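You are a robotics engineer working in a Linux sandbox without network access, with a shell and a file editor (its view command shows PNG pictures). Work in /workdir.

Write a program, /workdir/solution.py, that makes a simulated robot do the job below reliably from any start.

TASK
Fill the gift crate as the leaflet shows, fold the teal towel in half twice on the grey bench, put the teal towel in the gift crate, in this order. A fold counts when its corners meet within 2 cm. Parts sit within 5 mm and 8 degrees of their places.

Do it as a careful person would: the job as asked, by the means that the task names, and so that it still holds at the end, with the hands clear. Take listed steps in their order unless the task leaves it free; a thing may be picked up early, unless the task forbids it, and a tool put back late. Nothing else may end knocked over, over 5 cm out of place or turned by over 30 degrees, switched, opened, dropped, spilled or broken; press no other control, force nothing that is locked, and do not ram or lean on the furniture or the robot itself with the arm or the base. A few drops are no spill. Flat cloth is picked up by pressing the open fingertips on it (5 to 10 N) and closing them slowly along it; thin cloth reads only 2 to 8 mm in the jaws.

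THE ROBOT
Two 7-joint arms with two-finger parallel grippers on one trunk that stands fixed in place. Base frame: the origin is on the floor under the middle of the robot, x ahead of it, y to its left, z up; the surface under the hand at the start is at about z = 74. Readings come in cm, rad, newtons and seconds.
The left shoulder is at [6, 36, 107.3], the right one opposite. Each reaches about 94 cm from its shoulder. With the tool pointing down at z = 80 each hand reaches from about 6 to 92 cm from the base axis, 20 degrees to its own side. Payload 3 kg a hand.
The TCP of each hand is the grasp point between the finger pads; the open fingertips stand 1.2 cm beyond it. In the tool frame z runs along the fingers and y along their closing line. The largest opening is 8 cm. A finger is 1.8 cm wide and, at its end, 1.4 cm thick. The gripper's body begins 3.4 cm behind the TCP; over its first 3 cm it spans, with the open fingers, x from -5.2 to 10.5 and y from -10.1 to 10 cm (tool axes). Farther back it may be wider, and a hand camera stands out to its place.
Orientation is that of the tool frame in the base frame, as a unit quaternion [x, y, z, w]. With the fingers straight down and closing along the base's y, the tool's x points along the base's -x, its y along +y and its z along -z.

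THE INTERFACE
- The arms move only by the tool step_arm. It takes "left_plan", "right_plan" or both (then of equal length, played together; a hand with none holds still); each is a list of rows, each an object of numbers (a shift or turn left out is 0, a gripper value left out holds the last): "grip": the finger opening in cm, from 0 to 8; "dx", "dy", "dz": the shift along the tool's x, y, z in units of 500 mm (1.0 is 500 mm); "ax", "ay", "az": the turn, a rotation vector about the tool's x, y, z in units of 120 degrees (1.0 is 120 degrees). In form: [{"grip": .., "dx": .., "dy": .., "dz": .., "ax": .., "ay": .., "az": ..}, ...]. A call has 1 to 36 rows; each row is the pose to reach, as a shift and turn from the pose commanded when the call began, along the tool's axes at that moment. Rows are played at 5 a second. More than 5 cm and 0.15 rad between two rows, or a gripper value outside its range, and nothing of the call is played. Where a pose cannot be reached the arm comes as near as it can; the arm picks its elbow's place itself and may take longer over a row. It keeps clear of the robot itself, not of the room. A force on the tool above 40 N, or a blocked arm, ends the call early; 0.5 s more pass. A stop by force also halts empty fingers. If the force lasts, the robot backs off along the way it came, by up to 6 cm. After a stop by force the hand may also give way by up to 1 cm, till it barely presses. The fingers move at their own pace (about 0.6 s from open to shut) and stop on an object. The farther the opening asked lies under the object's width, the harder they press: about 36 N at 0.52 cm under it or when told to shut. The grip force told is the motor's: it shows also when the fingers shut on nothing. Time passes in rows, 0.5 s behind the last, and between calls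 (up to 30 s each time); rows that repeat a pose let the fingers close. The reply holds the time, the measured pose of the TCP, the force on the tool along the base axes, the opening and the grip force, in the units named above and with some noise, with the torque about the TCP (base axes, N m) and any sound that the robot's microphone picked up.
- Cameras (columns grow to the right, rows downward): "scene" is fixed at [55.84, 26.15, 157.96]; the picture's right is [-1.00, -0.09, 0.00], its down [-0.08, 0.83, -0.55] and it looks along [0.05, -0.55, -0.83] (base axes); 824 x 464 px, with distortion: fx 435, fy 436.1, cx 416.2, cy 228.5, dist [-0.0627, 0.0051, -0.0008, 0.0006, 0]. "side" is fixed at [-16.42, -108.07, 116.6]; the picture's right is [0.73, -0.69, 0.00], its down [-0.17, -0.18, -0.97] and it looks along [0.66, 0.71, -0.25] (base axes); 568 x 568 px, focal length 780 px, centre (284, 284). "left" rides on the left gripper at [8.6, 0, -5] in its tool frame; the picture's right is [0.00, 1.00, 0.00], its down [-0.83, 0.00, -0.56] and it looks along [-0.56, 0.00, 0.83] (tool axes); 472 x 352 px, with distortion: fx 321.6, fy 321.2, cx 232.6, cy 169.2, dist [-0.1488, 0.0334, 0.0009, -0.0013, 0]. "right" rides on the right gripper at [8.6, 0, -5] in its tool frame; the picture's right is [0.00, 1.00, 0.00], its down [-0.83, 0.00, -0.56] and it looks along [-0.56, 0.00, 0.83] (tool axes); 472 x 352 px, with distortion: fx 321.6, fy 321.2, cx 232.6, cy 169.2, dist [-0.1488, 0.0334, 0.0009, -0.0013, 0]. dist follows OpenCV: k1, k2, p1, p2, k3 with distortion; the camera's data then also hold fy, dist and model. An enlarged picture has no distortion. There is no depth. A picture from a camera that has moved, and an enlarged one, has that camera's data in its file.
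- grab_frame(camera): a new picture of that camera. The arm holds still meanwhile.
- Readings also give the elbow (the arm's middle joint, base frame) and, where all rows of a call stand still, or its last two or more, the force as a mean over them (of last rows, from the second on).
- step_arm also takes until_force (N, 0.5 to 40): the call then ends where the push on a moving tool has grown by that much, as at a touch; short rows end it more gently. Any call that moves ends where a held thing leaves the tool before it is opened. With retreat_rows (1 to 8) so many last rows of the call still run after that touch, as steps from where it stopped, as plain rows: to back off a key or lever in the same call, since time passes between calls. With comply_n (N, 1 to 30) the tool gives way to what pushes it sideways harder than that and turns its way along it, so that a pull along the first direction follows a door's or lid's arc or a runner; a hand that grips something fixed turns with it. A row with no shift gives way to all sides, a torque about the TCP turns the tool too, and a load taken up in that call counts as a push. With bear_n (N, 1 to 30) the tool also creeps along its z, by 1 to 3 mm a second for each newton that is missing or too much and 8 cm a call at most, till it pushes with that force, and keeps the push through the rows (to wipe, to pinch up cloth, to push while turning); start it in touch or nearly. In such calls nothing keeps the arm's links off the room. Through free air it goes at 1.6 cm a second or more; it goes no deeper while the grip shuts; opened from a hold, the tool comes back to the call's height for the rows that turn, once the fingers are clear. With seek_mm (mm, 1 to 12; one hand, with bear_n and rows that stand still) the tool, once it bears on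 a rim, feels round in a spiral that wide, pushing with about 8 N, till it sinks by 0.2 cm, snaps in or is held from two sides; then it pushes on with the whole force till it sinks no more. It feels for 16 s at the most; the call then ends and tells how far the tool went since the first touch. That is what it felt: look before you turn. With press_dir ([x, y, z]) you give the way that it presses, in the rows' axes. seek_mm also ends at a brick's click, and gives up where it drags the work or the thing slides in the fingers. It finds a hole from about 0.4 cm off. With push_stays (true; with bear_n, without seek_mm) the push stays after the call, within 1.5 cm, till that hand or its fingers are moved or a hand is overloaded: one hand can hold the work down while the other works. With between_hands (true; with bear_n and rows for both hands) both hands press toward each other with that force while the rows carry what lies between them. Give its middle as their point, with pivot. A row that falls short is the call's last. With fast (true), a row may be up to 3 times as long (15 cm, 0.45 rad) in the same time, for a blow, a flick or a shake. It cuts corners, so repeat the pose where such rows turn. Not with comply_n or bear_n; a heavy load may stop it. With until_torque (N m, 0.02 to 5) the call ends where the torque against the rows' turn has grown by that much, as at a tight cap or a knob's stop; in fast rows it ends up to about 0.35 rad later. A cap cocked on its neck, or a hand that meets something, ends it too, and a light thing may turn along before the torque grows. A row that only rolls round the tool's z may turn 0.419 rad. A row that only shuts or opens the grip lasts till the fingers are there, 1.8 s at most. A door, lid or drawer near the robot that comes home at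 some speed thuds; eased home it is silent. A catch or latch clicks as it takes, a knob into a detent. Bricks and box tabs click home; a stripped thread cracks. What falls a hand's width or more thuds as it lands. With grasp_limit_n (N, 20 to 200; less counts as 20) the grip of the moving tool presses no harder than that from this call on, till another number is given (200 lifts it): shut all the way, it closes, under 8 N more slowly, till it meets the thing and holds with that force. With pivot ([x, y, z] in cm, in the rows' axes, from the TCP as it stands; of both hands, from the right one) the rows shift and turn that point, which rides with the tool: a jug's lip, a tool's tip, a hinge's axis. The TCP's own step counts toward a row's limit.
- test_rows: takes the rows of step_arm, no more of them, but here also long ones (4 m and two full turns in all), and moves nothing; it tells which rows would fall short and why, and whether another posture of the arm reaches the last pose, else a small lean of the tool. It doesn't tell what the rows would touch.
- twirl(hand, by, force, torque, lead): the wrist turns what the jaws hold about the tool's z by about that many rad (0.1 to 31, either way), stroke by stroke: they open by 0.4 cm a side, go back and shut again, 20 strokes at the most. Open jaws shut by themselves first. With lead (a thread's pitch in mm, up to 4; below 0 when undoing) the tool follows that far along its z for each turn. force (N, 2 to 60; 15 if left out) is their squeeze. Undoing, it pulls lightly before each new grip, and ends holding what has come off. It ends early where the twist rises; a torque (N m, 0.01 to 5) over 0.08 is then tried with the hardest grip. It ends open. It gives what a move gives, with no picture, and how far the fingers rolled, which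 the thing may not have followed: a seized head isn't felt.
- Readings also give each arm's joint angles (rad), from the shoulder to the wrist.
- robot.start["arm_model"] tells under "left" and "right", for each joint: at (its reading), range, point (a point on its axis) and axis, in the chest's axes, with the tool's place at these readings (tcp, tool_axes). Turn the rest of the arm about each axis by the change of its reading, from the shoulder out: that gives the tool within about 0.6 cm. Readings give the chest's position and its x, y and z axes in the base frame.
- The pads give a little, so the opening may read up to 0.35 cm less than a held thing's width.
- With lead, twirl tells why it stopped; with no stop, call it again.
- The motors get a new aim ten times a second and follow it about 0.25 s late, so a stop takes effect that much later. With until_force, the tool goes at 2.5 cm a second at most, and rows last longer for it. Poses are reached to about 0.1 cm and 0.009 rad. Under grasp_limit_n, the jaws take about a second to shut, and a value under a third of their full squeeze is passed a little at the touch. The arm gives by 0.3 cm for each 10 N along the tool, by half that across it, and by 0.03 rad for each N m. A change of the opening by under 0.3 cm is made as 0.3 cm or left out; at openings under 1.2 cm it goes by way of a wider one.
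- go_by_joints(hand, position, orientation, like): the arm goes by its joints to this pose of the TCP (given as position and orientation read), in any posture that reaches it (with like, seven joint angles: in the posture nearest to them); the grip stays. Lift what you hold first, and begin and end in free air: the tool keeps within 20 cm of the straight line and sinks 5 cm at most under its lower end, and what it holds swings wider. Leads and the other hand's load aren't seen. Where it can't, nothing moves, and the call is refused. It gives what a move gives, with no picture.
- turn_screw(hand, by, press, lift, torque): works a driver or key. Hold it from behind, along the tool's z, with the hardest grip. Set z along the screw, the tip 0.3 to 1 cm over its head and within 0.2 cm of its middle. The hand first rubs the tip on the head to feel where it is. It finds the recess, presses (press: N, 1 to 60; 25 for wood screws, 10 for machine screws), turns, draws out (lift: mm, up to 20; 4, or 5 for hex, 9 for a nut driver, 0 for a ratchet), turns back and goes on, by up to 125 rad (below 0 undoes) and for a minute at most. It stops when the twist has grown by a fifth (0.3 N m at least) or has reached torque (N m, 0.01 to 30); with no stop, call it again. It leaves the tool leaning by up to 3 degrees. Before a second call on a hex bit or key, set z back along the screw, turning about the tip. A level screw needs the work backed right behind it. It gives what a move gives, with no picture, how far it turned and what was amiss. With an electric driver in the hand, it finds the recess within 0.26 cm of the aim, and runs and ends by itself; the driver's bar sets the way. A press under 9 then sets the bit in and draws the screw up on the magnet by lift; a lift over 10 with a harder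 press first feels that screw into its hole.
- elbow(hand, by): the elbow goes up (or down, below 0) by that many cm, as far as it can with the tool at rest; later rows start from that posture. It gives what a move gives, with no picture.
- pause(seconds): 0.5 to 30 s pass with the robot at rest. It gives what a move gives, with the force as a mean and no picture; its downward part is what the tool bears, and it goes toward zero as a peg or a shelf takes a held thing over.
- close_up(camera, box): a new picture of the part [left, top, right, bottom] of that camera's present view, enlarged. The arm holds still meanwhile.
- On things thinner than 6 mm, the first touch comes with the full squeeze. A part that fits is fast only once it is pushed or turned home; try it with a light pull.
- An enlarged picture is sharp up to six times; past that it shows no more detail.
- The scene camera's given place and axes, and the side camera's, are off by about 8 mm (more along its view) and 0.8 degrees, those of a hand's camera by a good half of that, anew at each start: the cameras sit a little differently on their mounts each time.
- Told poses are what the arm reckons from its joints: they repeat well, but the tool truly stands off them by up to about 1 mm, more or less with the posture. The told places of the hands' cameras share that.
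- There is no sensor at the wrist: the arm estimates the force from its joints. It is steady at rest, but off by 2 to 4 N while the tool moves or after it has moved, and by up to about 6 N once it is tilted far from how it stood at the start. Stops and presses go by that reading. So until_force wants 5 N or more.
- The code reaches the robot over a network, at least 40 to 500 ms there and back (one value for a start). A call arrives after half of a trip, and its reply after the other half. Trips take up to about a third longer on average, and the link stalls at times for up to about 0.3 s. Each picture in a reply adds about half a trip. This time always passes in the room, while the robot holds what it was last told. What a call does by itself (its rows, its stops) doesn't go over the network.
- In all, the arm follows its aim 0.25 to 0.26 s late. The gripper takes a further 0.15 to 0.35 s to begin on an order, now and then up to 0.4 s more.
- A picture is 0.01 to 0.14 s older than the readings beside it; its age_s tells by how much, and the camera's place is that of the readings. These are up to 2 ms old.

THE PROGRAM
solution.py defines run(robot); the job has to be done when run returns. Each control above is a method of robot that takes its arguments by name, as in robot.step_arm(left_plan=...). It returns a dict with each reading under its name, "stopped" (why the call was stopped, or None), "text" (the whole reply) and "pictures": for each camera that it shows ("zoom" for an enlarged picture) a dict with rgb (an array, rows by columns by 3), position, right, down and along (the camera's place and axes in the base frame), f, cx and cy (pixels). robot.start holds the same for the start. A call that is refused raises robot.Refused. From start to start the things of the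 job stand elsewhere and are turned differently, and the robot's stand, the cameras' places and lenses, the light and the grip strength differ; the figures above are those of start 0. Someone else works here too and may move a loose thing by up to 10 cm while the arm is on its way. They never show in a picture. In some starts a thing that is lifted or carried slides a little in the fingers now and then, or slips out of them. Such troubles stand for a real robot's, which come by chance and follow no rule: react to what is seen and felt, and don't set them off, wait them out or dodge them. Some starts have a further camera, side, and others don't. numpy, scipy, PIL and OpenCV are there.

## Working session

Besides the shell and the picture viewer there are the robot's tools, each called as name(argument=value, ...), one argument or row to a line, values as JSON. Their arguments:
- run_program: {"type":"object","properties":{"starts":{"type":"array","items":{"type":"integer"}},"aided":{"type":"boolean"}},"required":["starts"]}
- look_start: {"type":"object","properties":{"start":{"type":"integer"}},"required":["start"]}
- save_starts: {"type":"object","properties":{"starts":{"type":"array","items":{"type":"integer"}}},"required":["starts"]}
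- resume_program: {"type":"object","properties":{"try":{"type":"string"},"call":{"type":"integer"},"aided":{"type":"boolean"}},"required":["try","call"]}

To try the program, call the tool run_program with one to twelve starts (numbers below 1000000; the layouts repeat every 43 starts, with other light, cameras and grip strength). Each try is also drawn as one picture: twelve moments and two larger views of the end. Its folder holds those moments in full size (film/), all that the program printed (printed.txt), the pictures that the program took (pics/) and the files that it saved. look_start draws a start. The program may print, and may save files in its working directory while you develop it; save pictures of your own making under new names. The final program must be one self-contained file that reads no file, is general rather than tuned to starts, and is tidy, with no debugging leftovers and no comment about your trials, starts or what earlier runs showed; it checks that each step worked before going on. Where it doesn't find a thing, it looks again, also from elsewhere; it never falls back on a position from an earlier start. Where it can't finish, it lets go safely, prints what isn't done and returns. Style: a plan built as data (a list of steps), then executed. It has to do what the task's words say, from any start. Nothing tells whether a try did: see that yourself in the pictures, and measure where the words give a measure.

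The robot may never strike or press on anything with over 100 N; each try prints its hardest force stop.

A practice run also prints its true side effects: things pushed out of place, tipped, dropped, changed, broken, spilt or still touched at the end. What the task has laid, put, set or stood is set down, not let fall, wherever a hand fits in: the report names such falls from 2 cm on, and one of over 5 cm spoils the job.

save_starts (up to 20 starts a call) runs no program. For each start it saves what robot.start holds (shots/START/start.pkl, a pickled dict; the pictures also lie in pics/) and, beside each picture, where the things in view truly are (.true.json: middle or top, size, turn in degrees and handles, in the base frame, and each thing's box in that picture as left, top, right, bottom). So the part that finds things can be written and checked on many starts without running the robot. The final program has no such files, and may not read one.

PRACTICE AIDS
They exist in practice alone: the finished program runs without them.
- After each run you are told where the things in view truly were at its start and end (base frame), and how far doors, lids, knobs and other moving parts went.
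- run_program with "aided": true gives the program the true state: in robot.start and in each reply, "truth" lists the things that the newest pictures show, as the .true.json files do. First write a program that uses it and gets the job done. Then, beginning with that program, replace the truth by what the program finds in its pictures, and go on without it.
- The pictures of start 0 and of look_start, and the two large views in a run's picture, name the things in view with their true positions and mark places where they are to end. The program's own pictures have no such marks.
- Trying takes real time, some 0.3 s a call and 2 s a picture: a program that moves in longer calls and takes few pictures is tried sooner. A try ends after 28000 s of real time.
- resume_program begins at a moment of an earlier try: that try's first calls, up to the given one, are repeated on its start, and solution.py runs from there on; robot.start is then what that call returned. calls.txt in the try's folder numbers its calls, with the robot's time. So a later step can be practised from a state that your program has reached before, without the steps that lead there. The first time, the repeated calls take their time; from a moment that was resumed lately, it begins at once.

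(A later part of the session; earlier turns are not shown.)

```bash
cd /workdir && cat src/a_core.py src/c_arms.py
```

```text
"""Fills the gift crate, folds the teal towel twice and lays it in the crate.

Lengths are in cm, angles in degrees, and poses are 4 x 4 matrices in the base frame.
"""
from collections import namedtuple
from contextlib import suppress
from copy import copy
from functools import lru_cache
from itertools import combinations, permutations, product

import cv2
import numpy as np
from scipy.spatial.transform import Rotation

BENCH_Z = 74.0
HANDS = ("left", "right")
SIGN = {"left": 1, "right": -1}
SHOULDER = {"left": np.array([6.0, 36.0, 107.3]), "right": np.array([6.0, -36.0, 107.3])}
UP = np.array([0.0, 0.0, 1.0])
FINGERS_DOWN = np.diag([-1.0, 1.0, -1.0])
TIP = 1.2                                   # fingertips beyond the TCP
LENS = np.array([8.6, 0.0, -5.0])           # hand camera, tool frame


class Failed(Exception):
    """A step cannot be finished."""


# ---------------------------------------------------------------- geometry

def unit(v):
    v = np.asarray(v, float)
    return v / np.maximum(np.linalg.norm(v, axis=-1, keepdims=True), 1e-9)


def length(v):
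    return float(np.linalg.norm(v))


def wrap(angle, period=360.0):
    return (angle + period / 2) % period - period / 2


def bearing(v):
    return float(np.degrees(np.arctan2(v[1], v[0])))


def heading(angle):
    return np.array([np.cos(np.radians(angle)), np.sin(np.radians(angle))])


def spin(vector):
    """Rotation matrix of a rotation vector in rad."""
    return cv2.Rodrigues(np.asarray(vector, float))[0]


def spin_vector(matrix):
    return Rotation.from_matrix(matrix).as_rotvec()


def about(axis, angle):
    return spin(np.eye(3)["xyz".index(axis)] * np.radians(angle))


def pose(position=(0, 0, 0), axes=np.eye(3)):
    out = np.eye(4)
    out[:3, :3], out[:3, 3] = axes, position
    return out


def standing(xy, z, yaw):
    return pose([xy[0], xy[1], z], about("z", yaw))


def tool_axes(yaw, pitch=0.0, roll=0.0):
    """Fingers down with the camera looking toward yaw; pitch leans the fingers that way."""
    return about("z", yaw) @ about("y", -pitch) @ about("x", roll) @ FINGERS_DOWN


def shifted(frame, shift):
    return pose(frame[:3, 3] + shift, frame[:3, :3])


def at_height(frame, z):
    return shifted(frame, UP * (z - frame[2, 3]))


def apply(frame, points):
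    return np.asarray(points, float) @ frame[:3, :3].T + frame[:3, 3]


def apply_each(frames, points):
    return points @ frames[:, :3, :3].transpose(0, 2, 1) + frames[:, None, :3, 3]


def invert(frame):
    return pose(-frame[:3, :3].T @ frame[:3, 3], frame[:3, :3].T)


def yaw_of(frame):
    return bearing(frame[:3, 0])


def tilt_of(frame):
    return float(np.degrees(np.arccos(np.clip(frame[2, 2], -1, 1))))


# ---------------------------------------------------------------- shapes of the things

Solid = namedtuple("Solid", "round centre half colour bevel")


def box(x, y, z, colour):
    span = np.sort(np.array([x, y, z], float), axis=1)
    return Solid(False, span.mean(1), (span[:, 1] - span[:, 0]) / 2, colour, 0.0)


def cylinder(radius, z, colour, bevel=0.0, at=(0.0, 0.0)):
    return Solid(True, np.array([*at, (z[0] + z[1]) / 2]),
                 np.array([radius, radius, (z[1] - z[0]) / 2]), colour, bevel)


def carton(thick, wide, tall, colour):
    return [box((-thick / 2, thick / 2), (-wide / 2, wide / 2), (0, tall), colour)]


def bottle(colour):
    return [cylinder(1.6, (0, 5.5), colour, 0.25), cylinder(1.6, (5.5, 7.15), colour, 0.9),
            cylinder(1.1, (7.15, 8.8), "cap", 0.15)]


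class Body:
    """A rigid thing made of boxes and cylinders; its origin is the middle of its underside."""

    def __init__(self, name, solids, frame=None, rims=()):
        self.name, self.solids, self.pose, self.rims = name, solids, frame, list(rims)
        self.round = solids[0].round
        self.half = solids[0].half
        self.height = max(s.centre[2] + s.half[2] for s in solids)

    def at(self, frame):
        return Body(self.name, self.solids, frame, self.rims)

    @property
    def middle(self):
        return apply(self.pose, UP * self.height / 2)

    def turned(self, axes):
        """The pose after a turn about the middle, given in the body's own axes."""
        return self.pose @ pose(UP * self.height / 2, axes) @ pose(-UP * self.height / 2)

    def distance(self, points):
        """Signed distance of the points from the surface."""
        local = apply(invert(self.pose), points)
        nearest = np.inf
        for solid in self.solids:
            p = np.abs(local - solid.centre)
            if solid.round:
                q = np.stack([np.hypot(p[..., 0], p[..., 1]), p[..., 2]], -1) - solid.half[1:]
            else:
                q = p - solid.half
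            outside = np.linalg.norm(np.maximum(q, 0), axis=-1)
            nearest = np.minimum(nearest, outside + np.minimum(q.max(-1), 0))
        return nearest


# name: solids, place in the crate (x toward the card slot, y to the left), place in the holder
Part = namedtuple("Part", "solids seat stock")
PARTS = {
    "gift card": Part(carton(0.3, 6.0, 9.0, "orange"), (16.6, 0.0, 2.8), (14.8, 0.0)),
    "hand cream jar": Part([cylinder(2.2, (0, 4.4), "pink", 0.25)], (12.48, -7.4, 1.0), (-12.9, 2.7)),
    "lotion bottle": Part(bottle("white"), (12.48, -1.7, 1.0), (3.8, 3.2)),
    "body wash bottle": Part(bottle("black"), (12.48, 3.2, 1.0), (9.5, 0.0)),
    "shampoo bottle": Part(bottle("green"), (12.48, 8.1, 1.0), (3.8, -3.2)),
    "nail brush carton": Part(carton(2.0, 5.6, 5.2, "blue"), (6.47, -7.1, 1.0), (-7.1, -2.5)),
    "lip balm": Part([cylinder(0.95, (0, 6.6), "red", 0.15)], (6.47, 1.7, 1.0), (-12.9, -4.0)),
    "scent roller": Part([cylinder(0.95, (0, 8.0), "purple", 0.15)], (6.47, -1.9, 1.0), (-7.1, 4.2)),
    "soap carton": Part(carton(2.2, 5.8, 6.2, "yellow"), (6.47, 7.0, 1.0), (-1.9, 0.0)),
}
CARD = "gift card"
SEAM = {"hand cream jar": 1.1, "lip balm": 2.05, "scent roller": 2.0}       # below the top
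CRATE_FLOOR, INSERT_TOP, CRATE_TOP = 0.6, 3.0, 5.0
BAY = np.array([[-16.7, -10.5], [3.7, 10.5]])       # the towel's compartment
HOLDER_FLOOR, HOLDER_TOP = 0.4, 1.6


def pocket(part, xy, z, play, colour):
    """The rim of the pocket that takes the part."""
    foot = part.solids[0]
    return Solid(foot.round, np.array([*xy, z]), (foot.half + play) * (1, 1, 0), colour, 0.0)


def make_crate():
    walls = (0, CRATE_TOP)
    solids = [box((-17.3, 15.9), (-11.1, 11.1), (0, CRATE_FLOOR), "wood"),
              box((-17.3, 15.9), (-11.1, -10.5), walls, "wood"),
              box((-17.3, 15.9), (10.5, 11.1), walls, "wood"),
              box((-17.3, -16.7), (-11.1, 11.1), walls, "wood"),
              box((15.3, 15.9), (-11.1, 11.1), walls, "wood"),
              box((15.9, 17.3), (-4.0, 4.0), walls, "wood"),
              box((3.7, 4.27), (-10.5, 10.5), (0, 3.6), "wood"),
              box((4.27, 15.3), (-10.5, 10.5), (0, INSERT_TOP), "insert")]
    rims = [pocket(part, part.seat[:2], 2.76, 0.08, "insert") for name, part in PARTS.items() if name != CARD]
    return Body("gift crate", solids, rims=rims)


def make_holder():
    solids = [box((-15.85, 15.85), (-5.8, 5.8), (0, HOLDER_TOP), "holder"),
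              box((13.85, 15.85), (-5.8, 5.8), (0, 3.4), "holder")]
    rims = [pocket(part, part.stock, HOLDER_TOP, 0.2, "holder") for name, part in PARTS.items() if name != CARD]
    return Body("holder", solids, rims=rims)


def make_hand(opening, frame=np.eye(4), slack=0.0):
    solids = [box((-2.2, 2.2), (-10.1, 10.1), (-5.0, -3.4), "hand"),
              box((-3.2, 3.2), (-10.1, 10.1), (-11.0, -5.0), "hand"),
              box((-5.7, -3.2), (-2.0, 2.0), (-9.2, -4.6), "hand"),
              box((7.2, 11.8), (-1.8, 1.8), (-10.0, -5.2), "hand"),
              box((-4.5, 4.5), (-4.5, 4.5), (-20.0, -11.0), "hand")]
    for side, (z, thick) in product((-1, 1), (((-0.2, TIP), 1.45), ((-1.5, -0.2), 2.0), ((-3.4, -1.5), 2.8))):
        solids.append(box((-0.9, 0.9), (side * opening / 2, side * (opening / 2 + thick)), z, "hand"))
    if slack:
        solids = [s._replace(half=s.half + slack) for s in solids[5:]]
    return Body("hand", solids, frame)


@lru_cache(None)
def hand_skin(opening):
    """Points on the faces of the hand that can lead a move, in the tool frame."""
    points = []
    for solid in make_hand(opening).solids:
        step = 0.45 if solid.half[0] < 1 else 1.0 if solid.centre[2] > -11 else 1.8
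        axes = [np.linspace(-h, h, int(np.ceil(2 * h / step)) + 1) for h in solid.half]
        grid = np.stack(np.meshgrid(*axes), -1).reshape(-1, 3)
        leading = np.isclose(np.abs(grid[:, 0]), solid.half[0]) | np.isclose(grid[:, 2], solid.half[2])
        points.append(grid[leading] + solid.centre)
    return np.vstack(points)


@lru_cache(None)
def skin_of(name):
    """Evenly spread points on a thing's surface with their normals, areas and colours."""
    body = make_crate() if name == "gift crate" else Body(name, PARTS[name].solids)
    step = 2.2 if name == "gift crate" else 0.33 * (body.half[1] * body.height) ** 0.4
    patches = []

    def spread(half):
        count = max(1, round(2 * half / step))
        return (np.arange(count) * 2 + 1 - count) * half / count, 2 * half / count

    for solid in body.solids:
        (xs, dx), (ys, dy), (zs, dz) = (spread(half) for half in solid.half)
        if solid.round:
            arcs, arc = spread(np.pi * solid.half[0])
            ring = [np.append(heading(np.degrees(a / solid.half[0])), 0) for a in arcs]
            found = [(out * solid.half[0] + UP * z, out, arc * dz) for out, z in product(ring, zs)]
            found += [(np.array([x, y, end * solid.half[2]]), UP * end, dx * dy)
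                      for x, y, end in product(xs, ys, (-1, 1)) if np.hypot(x, y) < solid.half[0]]
        else:
            found = []
            for axis, end in product(range(3), (-1, 1)):
                spans = [[end * solid.half[k]] if k == axis else span for k, span in enumerate((xs, ys, zs))]
                area = dx * dy * dz / (dx, dy, dz)[axis]
                found += [(np.array(point), np.eye(3)[axis] * end, area) for point in product(*spans)]
        patches += [(point + solid.centre, normal, area, solid.colour) for point, normal, area in found]
    points, normals, areas, colours = (np.array(column) for column in zip(*patches))
    bare = body.at(np.eye(4)).distance(points + 0.05 * normals) > 0.02
    if name == "gift crate":
        bare &= normals[:, 2] > 0.5
    return points[bare], normals[bare], areas[bare], colours[bare]


def hit_depth(solid, origin, rays):
    """How far each ray goes until it meets the solid (body frame)."""
    origin = origin - solid.centre
    with np.errstate(all="ignore"):
        a, b = (-solid.half - origin) / rays, (solid.half - origin) / rays
        near, far = np.minimum(a, b), np.maximum(a, b)
        if solid.round:
            square, along = (rays[:, :2] ** 2).sum(1), rays[:, :2] @ origin[:2]
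            root = np.sqrt(along ** 2 - square * (origin[:2] @ origin[:2] - solid.half[0] ** 2))
            near[:, :2], far[:, :2] = ((-along - root) / square)[:, None], ((root - along) / square)[:, None]
        enter, leave = near.max(1), far.min(1)
        return np.where((enter < leave) & (enter > 0), enter, np.inf)


def cast(bodies, origin, rays):
    """Depth, colour name and body number (-1: the bench) of what each ray meets first."""
    depth = np.where(rays[:, 2] < -1e-6, (BENCH_Z - origin[2]) / np.minimum(rays[:, 2], -1e-6), 1e3)
    colour, owner = np.full(len(rays), "bench", "U8"), np.full(len(rays), -1)
    for number, body in enumerate(bodies):
        start, local = apply(invert(body.pose), origin), rays @ body.pose[:3, :3]
        for solid in body.solids:
            way = solid.centre - start
            near = np.flatnonzero((local @ way) ** 2 > way @ way - solid.half @ solid.half)
            if len(near):
                hit = hit_depth(solid, start, local[near])
                first = hit < depth[near]
                near = near[first]
                depth[near], colour[near], owner[near] = hit[first], solid.colour, number
    return depth, colour, owner


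# ---------------------------------------------------------------- the arms

ROW_SHIFT, ROW_TURN, MOST_ROWS = 4.0, 0.13, 36
WRIST_MIDDLE, WRIST_RANGE = {"left": -45.0, "right": 45.0}, 160.0
UPPER_ARM, FOREARM = 32.66, 39.28
HAND_POINTS = np.array([(0, 0, -24), (0, 0, -19), (0, 0, -13), (0, -6, -7), (0, 6, -7), (6.5, 0, -7.5)])
SAFE_Z = BENCH_Z + 17.0                     # an empty hand clears everything from here up


def azimuth(hand, position):
    return bearing(np.asarray(position)[:2] - SHOULDER[hand][:2])


def twist(hand, tools):
    """The yaw of the tool poses, counted from the direction in which the arm reaches."""
    way, axes = tools[..., :2, 3] - SHOULDER[hand][:2], tools[..., :3, :3] @ FINGERS_DOWN
    yaw = np.arctan2(axes[..., 1, 0] - axes[..., 0, 1], axes[..., 0, 0] + axes[..., 1, 1])
    return wrap(np.degrees(yaw - np.arctan2(way[..., 1], way[..., 0])) - WRIST_MIDDLE[hand]) + WRIST_MIDDLE[hand]


def wrist(hand, tools):
    """Where the wrist is for the tool poses: it stands off the tool's axis toward the shoulder."""
    fingers = tools[..., :3, 2]
    flange = tools[..., :3, 3] - 20.7 * fingers
    way = flange - SHOULDER[hand]
    return flange - 8.8 * unit(way - (way * fingers).sum(-1, keepdims=True) * fingers)


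def spare_reach(hand, tools):
    """How much farther the arm could stretch or bend at the tool poses; below 0 it cannot get there."""
    span = np.linalg.norm(wrist(hand, tools) - SHOULDER[hand], axis=-1)
    turnable = np.abs(twist(hand, tools) - WRIST_MIDDLE[hand]) < WRIST_RANGE
    return np.where(turnable, np.minimum(UPPER_ARM + FOREARM - span, span - 19.0), -10.0)


def skeleton(hand, tools):
    """Points along the forearm, the wrist and the hand at the tool poses, with the elbow at its highest."""
    joint = wrist(hand, tools)
    span = np.linalg.norm(joint - SHOULDER[hand], axis=-1, keepdims=True)
    way = (joint - SHOULDER[hand]) / span
    along = np.minimum((span ** 2 + UPPER_ARM ** 2 - FOREARM ** 2) / (2 * span), UPPER_ARM)
    elbow = SHOULDER[hand] + along * way + np.sqrt(UPPER_ARM ** 2 - along ** 2) * unit(UP - way[:, 2:] * way)
    forearm = np.linspace(elbow, joint, 7, axis=1)
    return np.concatenate([forearm, apply_each(tools, HAND_POINTS)], axis=1)


def arm_gaps(tools):
    """How far the arms keep apart, for each pair of the left and the right hand's tool poses."""
    a, b = (skeleton(hand, tools[hand]) for hand in HANDS)
    squares = (a ** 2).sum(-1)[:, :, None, None] + (b ** 2).sum(-1) - 2 * np.tensordot(a, b, (2, 2))
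    return np.sqrt(np.maximum(squares.min((1, 3)), 0)) - 10.0


def coordinates(hand, tool):
    """Position, lean as a rotation vector, and yaw on the side that the wrist can turn to."""
    axis = np.cross(-UP, tool[:3, 2])
    lean = unit(axis) * np.arctan2(length(axis), -tool[2, 2])
    return np.r_[tool[:3, 3], lean, azimuth(hand, tool[:3, 3]) + twist(hand, tool)]


def between(hand, start, goal, count):
    """So many poses on the way to the goal, which is the last."""
    steps = np.linspace(coordinates(hand, start), coordinates(hand, goal), count + 1)[1:]
    return [pose(x[:3], spin(x[3:6]) @ tool_axes(x[6])) for x in steps]


def row_count(hand, start, goal, shift, turn):
    step = coordinates(hand, goal) - coordinates(hand, start)
    swing = np.hypot(length(step[3:6]), np.radians(step[6]))
    return max(1, int(np.ceil(max(length(step[:3]) / shift, swing / turn))))


def viewpoint(hand, target, distance, turn=0.0, steepest=-20):
    """A tool pose from which the hand's camera sees the target, as steeply as the reach allows."""
    frames = []
    for pitch in (*range(steepest, 31, 10), *range(steepest - 10, -41, -10)):
        axes = tool_axes(azimuth(hand, target) + turn, pitch)
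        frame = pose(target - axes @ (unit([-0.48, 0, 0.88]) * distance + LENS), axes)
        frames.append(at_height(frame, max(frame[2, 3], SAFE_Z + 3)))
    return max(frames, key=lambda frame: min(spare_reach(hand, frame), 2.5))


class Arms:
    """Moves the hands along lists of (pose, opening) and keeps the newest readings."""

    def __init__(self, robot):
        self.robot, self.readings = robot, dict(robot.start)

    def call(self, control, **arguments):
        reply = getattr(self.robot, control)(**arguments)
        self.readings.update(reply)
        return reply

    def pose(self, hand):
        axes = Rotation.from_quat(self.readings[hand + "_orientation"]).as_matrix()
        return pose(self.readings[hand + "_position"], axes)

    def width(self, hand):
        return self.readings[hand + "_width"]

    def force(self, hand):
        return np.array(self.readings[hand + "_wrist_force"])

    @staticmethod
    def rows(start, path):
        rows, turn = [], np.zeros(3)
        for frame, opening in path:
            step = invert(start) @ frame
            short = spin_vector(step[:3, :3])
            turn = min(short, short - 2 * np.pi * unit(short), key=lambda vector: length(vector - turn))
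            numbers = np.r_[step[:3, 3] / 50, turn / np.radians(120)]
            row = dict(zip(("dx", "dy", "dz", "ax", "ay", "az"), numbers.tolist()))
            if opening is not None:
                row["grip"] = float(np.clip(opening, 0, 8))
            rows.append(row)
        return rows

    def paths(self, goals, opening=None, shift=ROW_SHIFT, turn=ROW_TURN):
        """Cuts the hands' equally long lists of goals into short rows that run in step."""
        paths = {hand: [] for hand in goals}
        for leg in range(len(next(iter(goals.values())))):
            ends = {hand: (frames[leg - 1] if leg else self.pose(hand), frames[leg]) for hand, frames in goals.items()}
            count = max(row_count(hand, *pair, shift, turn) for hand, pair in ends.items())
            for hand, pair in ends.items():
                paths[hand] += [(frame, opening) for frame in between(hand, *pair, count)]
        return paths

    def play(self, paths, starts=None, **options):
        """Returns None if all rows were played, else why not."""
        starts = starts or {hand: self.pose(hand) for hand in paths}
        for first in range(0, len(next(iter(paths.values()))), MOST_ROWS):
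            part = {hand: path[first:first + MOST_ROWS] for hand, path in paths.items()}
            plans = {hand + "_plan": self.rows(starts[hand], path) for hand, path in part.items()}
            reply = self.call("step_arm", **plans, **options)
            if reply["stopped"] or "out of reach" in reply["text"]:
                return reply["stopped"] or "out of reach"
            starts = {hand: path[-1][0] for hand, path in part.items()}
        return None

    def move(self, hand, *frames, opening=None, shift=ROW_SHIFT, **options):
        return self.play(self.paths({hand: frames}, opening, shift), **options)

    def can_reach(self, goals):
        paths = self.paths(goals, shift=40.0, turn=1.2)
        reply = self.robot.test_rows(**{hand + "_plan": self.rows(self.pose(hand), path)
                                        for hand, path in paths.items()})
        return not any("fall short" in key for key in reply)

    def route(self, hand, goal, z=SAFE_Z, start=None):
        """Up, across and down."""
        start = self.pose(hand) if start is None else start
        rise = [at_height(start, z)] if start[2, 3] < z - 0.5 else []
        over = [at_height(goal, z)] if goal[2, 3] < z - 0.5 else []
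        return rise + over + [goal]

    def travel(self, hand, goal, opening=None, z=SAFE_Z):
        """Takes the empty hand to a pose in free air; returns whether it got there."""
        for _ in range(2):
            if self.pose(hand)[2, 3] < z - 3:
                self.move(hand, at_height(self.pose(hand), z))
            self.unwind(hand)
            if self.move(hand, *self.route(hand, goal, z), opening=opening) != "out of reach":
                break
        return length(self.pose(hand)[:3, 3] - goal[:3, 3]) < 1.0

    def unwind(self, hand):
        """Brings an elbow that has swung aside back to its usual place."""
        joints = self.readings[hand + "_joint angles"]
        if abs(joints[2]) < 0.35:
            return
        if self.pose(hand)[2, 3] < SAFE_Z + 8:
            self.move(hand, at_height(self.pose(hand), SAFE_Z + 9))
        tool = self.pose(hand)
        like = [-SIGN[hand] * np.radians(azimuth(hand, tool[:3, 3])), 0.0, 0.0, *joints[3:]]
        with suppress(self.robot.Refused):
            self.call("go_by_joints", hand=hand, position=tool[:3, 3].tolist(),
                      orientation=Rotation.from_matrix(tool[:3, :3]).as_quat().tolist(), like=like)

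    def grip(self, hand, opening):
        self.play({hand: [(self.pose(hand), opening)]})


def other(hand):
    return HANDS[1 - HANDS.index(hand)]
```

```bash
cd /workdir && cat src/f_cloth.py src/g_nip.py
```

```text
# ---------------------------------------------------------------- seeing the towel

SIDE, LAYER = 29.7, 0.5                     # the towel's edge and thickness
OUTLINE_STEP = 0.25
# layers: the least and the most for the towel's two sides, and how much of that rectangle it fills
SHAPES = {1: ((28.9, 29.0), (31.0, 31.2), 0.938), 2: ((13.0, 29.0), (15.7, 32.3), 0.88), 4: ((13.0, 13.5), (16.2, 17.2), 0.85)}


def normal_of(along):
    """The direction to the right of this one: outward on an outline that runs anticlockwise."""
    return np.array([along[1], -along[0]])


def lifted(xy, height):
    return np.array([xy[0], xy[1], BENCH_Z + height])


def is_teal(view, rgb):
    red, blue = np.moveaxis((tint_of(rgb) - view.camera.grey)[..., :2], -1, 0)
    return (red < -0.28) & (blue > -0.12) & (blue < np.minimum(0.3, -0.6 * red))


def largest_contour(mask):
    contours = cv2.findContours(mask.astype(np.uint8), cv2.RETR_EXTERNAL, cv2.CHAIN_APPROX_NONE)[0]
    return max(contours, key=cv2.contourArea)[:, 0] if contours else np.zeros((0, 2))


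def is_plain(view, points):
    """Which points are in the picture and not behind the fingers."""
    rays = unit(points.reshape(-1, 3) - view.position)
    return view.holds(view.project(points)) & (view.cast([], rays)[2] < 0).reshape(points.shape[:-1])


class Outline:
    """The towel seen from above: evenly spaced points that run anticlockwise, and the rectangle round them."""

    def __init__(self, view, pixels, floor, layers):
        shadows = [view.on_level(pixels, BENCH_Z + floor + z) for z in (0.1, layers * LAYER)]
        self.whole = is_plain(view, shadows[0]).all()
        origin, cell = np.median(shadows[0][:, :2], axis=0) - 40, 0.08
        masks = [cv2.fillPoly(np.zeros((1000, 1000), np.uint8),
                              [np.round(np.clip((shadow[:, :2] - origin) / cell, 0, 999)).astype(np.int32)], 1)
                 for shadow in shadows]
        points = (largest_contour(masks[0] & masks[1]) * cell + origin).astype(np.float32)
        self.area = cv2.contourArea(points)
        points = cv2.approxPolyDP(points, 0.1, True)[:, 0]
        points = points[::1 if cv2.contourArea(points, True) > 0 else -1]
        ring = np.vstack([points, points[:1]]).astype(float)
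        run = np.r_[0, np.cumsum(np.linalg.norm(np.diff(ring, axis=0), axis=1))]
        self.points = np.column_stack([np.interp(np.arange(0, run[-1], OUTLINE_STEP), run, c) for c in ring.T])
        corners = cv2.boxPoints(cv2.minAreaRect(points))
        self.corners = corners[::1 if cv2.contourArea(corners, True) > 0 else -1].astype(float)
        self.middle = self.corners.mean(0)
        self.sides = np.sort(np.linalg.norm(self.corners[1:3] - self.corners[:2], axis=1))

    def moved(self, shift):
        twin = copy(self)
        twin.points, twin.corners, twin.middle = self.points + shift, self.corners + shift, self.middle + shift
        return twin

    def is_neat(self, layers):
        """Whether the towel is the rectangle that it makes in so many layers."""
        (short, long), (least, most, fill) = self.sides, SHAPES[layers]
        gap = max(np.linalg.norm(self.points - corner, axis=1).min() for corner in self.corners)
        return (least < self.sides).all() and (self.sides < most).all() and self.area > fill * short * long and gap < 2.2

    def tips(self):
        """The outline's pointed places, with their angles."""
        arm = round(3.5 / OUTLINE_STEP)
        before, after = self.points - np.roll(self.points, arm, 0), np.roll(self.points, -arm, 0) - self.points
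        turn = wrap(np.degrees(np.arctan2(*after.T[::-1]) - np.arctan2(*before.T[::-1])))
        peak = turn >= np.max([np.roll(turn, k) for k in range(-arm, arm + 1)], axis=0)
        return [(self.points[k], 180 - turn[k]) for k in np.flatnonzero(peak & (turn > 25))]

    def pin(self, point, out):
        """Where a fingertip is set to take the edge that lies outward from the point."""
        way = self.points - point
        abreast = np.abs(way @ normal_of(out)) < 0.7
        return point + out * (max(way[abreast] @ out, default=0.0) - FLAP)


def outline_in(view, floor, layers):
    pixels = largest_contour(cv2.morphologyEx(is_teal(view, view.rgb).astype(np.uint8), cv2.MORPH_OPEN, np.ones((3, 3))))
    if len(pixels) < 60 or cv2.contourArea(pixels) < 900:
        return None
    return Outline(view, pixels, floor, layers)


def see_towel(world, layers=1, floor=0.0):
    """Looks for the towel where it was last, then elsewhere, until one picture shows all of it."""
    elsewhere = [apply(world.bench(), (x, y, 0))[:2] for x, y in ((0, 30), (0, 0), (8, 46), (0, -24))]
    for spot in [world.towel_spot] * (world.towel_spot is not None) + elsewhere:
        hand = min(HANDS, key=lambda hand: length(spot - SHOULDER[hand][:2]) - 8 * (hand == "left"))
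        world.park(other(hand))
        for distance in (34, 48, 54, 60)[layers < 4:]:
            target = lifted(spot - distance / 20 * heading(azimuth(hand, spot)), 0)
            world.arms.travel(hand, viewpoint(hand, target, distance, 0, -30), 8)
            view = world.look(hand)
            outline = outline_in(view, floor, layers)
            if outline is None:
                break
            spot = world.towel_spot = outline.middle
            if outline.whole:
                return outline, view
    raise Failed("the towel was not found")


def edge_shift(views, start, end, out, layers, floor):
    """How far outside the line from start to end the towel's edge is seen, or None."""
    steps, shifts = np.arange(-3.0, 3.0, 0.05), []
    for view, point in product(views, np.linspace(start, end, 9)):
        height = 0.1 if out @ (view.position[:2] - point) > 0 else layers * LAYER
        line = lifted(point, floor + height) + np.outer(steps, np.append(out, 0))
        votes = np.where(is_teal(view, view.colours_at(view.project(line)[None])[0]), 1, -1) * is_plain(view, line)
        k = np.cumsum(votes).argmax() + 1
        if votes[max(k - 12, 0):k].sum() >= 10 and votes[k:k + 12].sum() <= -10:
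            shifts.append(steps[k] - 0.025)
    return float(np.median(shifts)) if len(shifts) > 2 else None


def seen_corner(view, corners, k, layers, floor=0.0):
    """Where the view shows the rectangle's corner with this number, or None."""
    corner = corners[k % 4]
    ways = [unit(corners[(k + step) % 4] - corner) for step in (1, -1)]
    for _ in range(2):
        shifts = [edge_shift([view], corner + along, corner + 4.5 * along, -inward, layers, floor)
                  for along, inward in (ways, ways[::-1])]
        if None in shifts:
            return None
        corner = corner - shifts[0] * ways[1] - shifts[1] * ways[0]
    return corner


def find_front(world, views):
    """A frame on the bench's front edge, abreast of the crate, whose x points to the back."""
    lines = np.array([world.bench() @ standing((x, 0), 0, turn)
                      for x, turn in product(np.arange(-26, -17.5, 0.3), np.arange(-8, 8.1, 0.8))])
    points = apply_each(lines, np.array([(x, y, 0) for x in (-0.5, 0.5) for y in np.arange(-30, 56, 2.0)]))
    scores = 0.0
    for view in views:
        level = np.log(view.colours_at(view.project(points)) + 8).reshape(len(lines), 2, -1, 3)
        rays = unit(points.reshape(-1, 3) - view.position)
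        bare = view.holds(view.project(points)) & (view.cast(world.bodies(), rays)[2] < 0).reshape(len(lines), -1)
        step = np.abs(level[:, 0] - level[:, 1]).mean(-1) * bare.reshape(len(lines), 2, -1).all(1)
        scores = scores + np.clip(step, 0, 0.15).sum(1)
    clear = scores.max() > 2 * np.median(scores) + 1
    return lines[scores.argmax()] if clear else world.bench() @ pose((-18.5, 0, 0))


# ---------------------------------------------------------------- holding cloth

FLAP = 4.5                                  # so much of the edge stands up between the fingers
SWEEP = FLAP + 1.5                          # the opening before a pinch
PRESS = 9.0
HOVER = 8.0

# How the hand may lean: rolls about the held edge, the most pitch, and the cost of leaning.
Leeway = namedtuple("Leeway", "rolls pitch price")
TAKE, SET = Leeway((0, 6), 30, 1.0), Leeway((-24, 6), 30, 0.6)
SWING, AIR = Leeway((-36, 36), 36, 0.15), Leeway((-54, 54), 48, 0.1)
# A place of the resting fingertip; out is the bearing to the other finger, sense -1 swaps the two.
Stop = namedtuple("Stop", "tip out leeway sense", defaults=[1])
# A way to do a step: each hand's stops, what else belongs to it, and the nips once they are planned.
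Option = namedtuple("Option", "cost stops details strokes", defaults=[None, None])
LEANS = np.array(list(product(range(-54, 55, 6), range(-48, 49, 6))))


class Nip(namedtuple("Nip", "tip yaw side roll pitch")):
    """A hand whose one fingertip rests while the other, at side along the tool's y, moves."""

    def pose(self, opening=0.0, roll=0.0, lift=0.0):
        axes = tool_axes(self.yaw, self.pitch, -self.side * (self.roll + roll))
        lift += 0.9 * abs(np.sin(np.radians(self.pitch))) + 1.4 * max(0.0, np.sin(np.radians(self.roll + roll)) * -1)
        return pose(self.tip + UP * lift - axes @ (0, -self.side * opening / 2, TIP), axes)

    def moved(self, shift):
        return self._replace(tip=self.tip + np.r_[shift, 0.0][:3])

    def scoop(self, layers):
        """The moving finger sweeps along the bench, under the edge, to the resting one."""
        path = []
        for opening in np.linspace(SWEEP, 0, 13):
            roll = min(np.degrees(0.33 * layers / (opening + 1.4)), 4 + 3.5 * layers)
            path.append((self.pose(max(opening, 0.3 * layers), roll), opening))
        return path


@lru_cache(None)
def lean_frames(side):
    return np.array([Nip(np.zeros(3), 0, side, roll, pitch).pose() for roll, pitch in LEANS])


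def leanings(hand, stop, camera_side):
    """The easiest nips that the arm can make at the stop: their costs, the nips and the tool poses."""
    side = camera_side * stop.sense
    yaw, (roll, pitch), leeway = stop.out - 90 * side, LEANS.T, stop.leeway
    tools = standing(stop.tip, stop.tip[2], yaw) @ lean_frames(side)
    opened = pose(np.append(heading(stop.out), 0) * SWEEP / 2 * (leeway in (TAKE, SET))) @ tools
    spare = np.minimum(spare_reach(hand, tools), spare_reach(hand, opened))
    if leeway in (TAKE, SET):
        spare = np.minimum(spare, spare_reach(hand, pose(UP * HOVER) @ opened))
    costs = leeway.price * ((roll / 14) ** 2 + (pitch / 20) ** 2) + np.maximum(2.5 - spare, 0) / 2
    costs += 0.3 * ((twist(hand, tools) - WRIST_MIDDLE[hand]) / WRIST_RANGE) ** 4
    usable = (spare > 0.7) & (roll >= leeway.rolls[0]) & (roll <= leeway.rolls[1]) & (np.abs(pitch) <= leeway.pitch)
    order = sorted(np.flatnonzero(usable), key=costs.__getitem__)[:40]
    return costs[order], [Nip(stop.tip, yaw, side, *LEANS[k]) for k in order], tools[order]


def easiest_nips(relief, stops, camera_sides, layers):
    """The cost and a nip for each hand at its stop, such that the hands keep clear of things and of each other."""
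    @lru_cache(None)
    def crowding(number, k):
        nip, taking = nips[number][k], list(stops.values())[number].leeway is TAKE
        ends = nip.scoop(layers)[::12] if taking else [(nip.pose(gap), gap) for gap in (0.0, FLAP)]
        return max(sum(relief.crowding(shifted(frame, UP * 0.6)[None], gap)[0] for frame, gap in ends) - 0.8, 0) / 2

    costs, nips, tools = zip(*(leanings(hand, stop, side) for (hand, stop), side in zip(stops.items(), camera_sides)))
    costs = sum(np.ix_(*costs))
    if len(stops) == 2 and costs.size:
        gaps = arm_gaps(dict(zip(stops, tools)))
        costs = costs + np.where(gaps > 1, np.maximum(6 - gaps, 0) * 0.7, np.inf)
    for index in np.argsort(costs, axis=None)[:12 ** len(stops)]:
        chosen = np.unravel_index(index, costs.shape)
        cost = costs[chosen] + (sum(crowding(*pair) for pair in enumerate(chosen)) if relief else 0)
        if np.isfinite(cost):
            return cost, {hand: options[k] for hand, options, k in zip(stops, nips, chosen)}
    return np.inf, None


def plan_strokes(relief, stops, layers=1, camera_sides=None):
    """The cost and each hand's nips for its stops, with the cameras on the better sides."""
    best = np.inf, None
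    for sides in [camera_sides] if camera_sides else product((1, -1), repeat=len(stops)):
        cost, strokes = 0.0, {hand: [] for hand in stops}
        for k in range(len(next(iter(stops.values())))):
            price, nips = easiest_nips(relief, at_stop(stops, k), sides, layers)
            cost += price
            if cost >= best[0] or any(k and abs(twist(hand, nip.pose()) - twist(hand, strokes[hand][-1].pose())) > 170
                                      for hand, nip in nips.items()):
                break
            for hand, nip in nips.items():
                strokes[hand].append(nip)
        else:
            best = cost, strokes
    return best


def at_stop(strokes, k):
    return {hand: nips[k] for hand, nips in strokes.items()}


def approach(nips):
    """The poses by which the open hands come above the nips; two hands do their turning well apart."""
    goals = {}
    for hand, nip in nips.items():
        above, back = nip.pose(SWEEP, lift=HOVER), (SHOULDER[hand] - nip.tip) * (1, 1, 0)
        aside = unit(back) * np.clip(length(back) - 66, 0, 10) + (0, 7 * SIGN[hand] * (len(nips) - 1), 0)
        goals[hand] = [at_height(shifted(above, aside), SAFE_Z + 3), above]
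    return goals


def can_follow(world, strokes):
    goals = approach(at_stop(strokes, 0))
    for hand, nips in strokes.items():
        goals[hand] += [nips[0].pose(SWEEP), *(nip.pose() for nip in nips), nips[-1].pose(SWEEP)]
    count = max(map(len, goals.values()))
    return world.arms.can_reach({hand: goals.get(hand, [world.parking(hand)] * count) for hand in HANDS})


def choose(world, relief, options, layers=1, tested=True):
    """The cheapest of the options that the arms can follow, with its strokes and its whole cost, or None."""
    waiting, planned, tests = sorted(options, key=lambda option: option.cost), [], 0
    while (waiting or planned) and tests < 6:
        planned.sort(key=lambda option: option.cost)
        if waiting and not (planned and planned[0].cost <= waiting[0].cost):
            option = waiting.pop(0)
            cost, strokes = plan_strokes(relief, option.stops, layers)
            planned += [option._replace(cost=option.cost + cost, strokes=strokes)] * bool(strokes)
            continue
        option, tests = planned.pop(0), tests + 1
        if not tested or can_follow(world, option.strokes):
            return option
    return None


def hover(world, nips):
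    """Brings the open hands above the nips; returns whether they got there."""
    for hand in HANDS:
        if hand not in nips:
            world.park(hand)
    return not world.arms.play(world.arms.paths(approach(nips), SWEEP))


def pinch(arms, nips, layers, clearance=0.3):
    """Presses the fingertips on the cloth and closes them; returns the widths of the holds."""
    paths = {hand: nip.scoop(layers) for hand, nip in nips.items()}
    starts = {hand: path[0][0] for hand, path in paths.items()}
    for lift, options in ((clearance + 2, {}), (clearance, dict(shift=0.7))):
        above = {hand: [shifted(start, UP * lift)] for hand, start in starts.items()}
        if arms.play(arms.paths(above, SWEEP, **options), until_force=12):
            break
    arms.play({hand: [path[0]] * round(4 + 3 * clearance) for hand, path in paths.items()}, starts, bear_n=PRESS)
    arms.play({hand: path + path[-1:] * 3 for hand, path in paths.items()}, starts, bear_n=PRESS)
    return np.array([arms.width(hand) for hand in nips])


def holding(arms, hands):
    return all(0.12 < arms.width(hand) < 3 for hand in hands)


def carry(arms, strokes, shift=2.5):
    """Takes the held cloth through the nips; returns whether it came along."""
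    stopped = arms.play(arms.paths({hand: [nip.pose() for nip in nips] for hand, nips in strokes.items()}, shift=shift))
    return not stopped and holding(arms, strokes)


def release(arms, nips, opening=SWEEP):
    """Moves one finger of each hand away so that the edge sinks flat, and lifts the hands."""
    gaps = np.linspace(1.2, opening, 8)
    arms.play({hand: [(nip.pose(gap), gap) for gap in (*gaps, opening)] for hand, nip in nips.items()})
    arms.play(arms.paths({hand: [nip.pose(opening, lift=HOVER)] for hand, nip in nips.items()}, shift=1.6))


def put_down(world, hands):
    """Lowers whatever the hands still hold over the free bench, and lets go."""
    arms = world.arms
    for hand in hands:
        if not holding(arms, [hand]):
            arms.grip(hand, SWEEP)
            world.park(hand)
    held = [hand for hand in hands if holding(arms, [hand])]
    if not held:
        return
    way = world.site[:2, 3] - np.mean([arms.pose(hand)[:2, 3] for hand in held], axis=0)
    way = np.append(way, 0) * (min(arms.pose(hand)[2, 3] for hand in held) > BENCH_Z + 6)
    arms.play(arms.paths({hand: [shifted(arms.pose(hand), way)] for hand in held}))
    arms.play(arms.paths({hand: [at_height(arms.pose(hand), min(arms.pose(hand)[2, 3], BENCH_Z + 5))] for hand in held}),
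              until_force=12)
    arms.play({hand: [(arms.pose(hand), SWEEP)] for hand in held})
    arms.play(arms.paths({hand: [at_height(arms.pose(hand), SAFE_Z)] for hand in held}))
    world.towel_spot = world.site[:2, 3]
```

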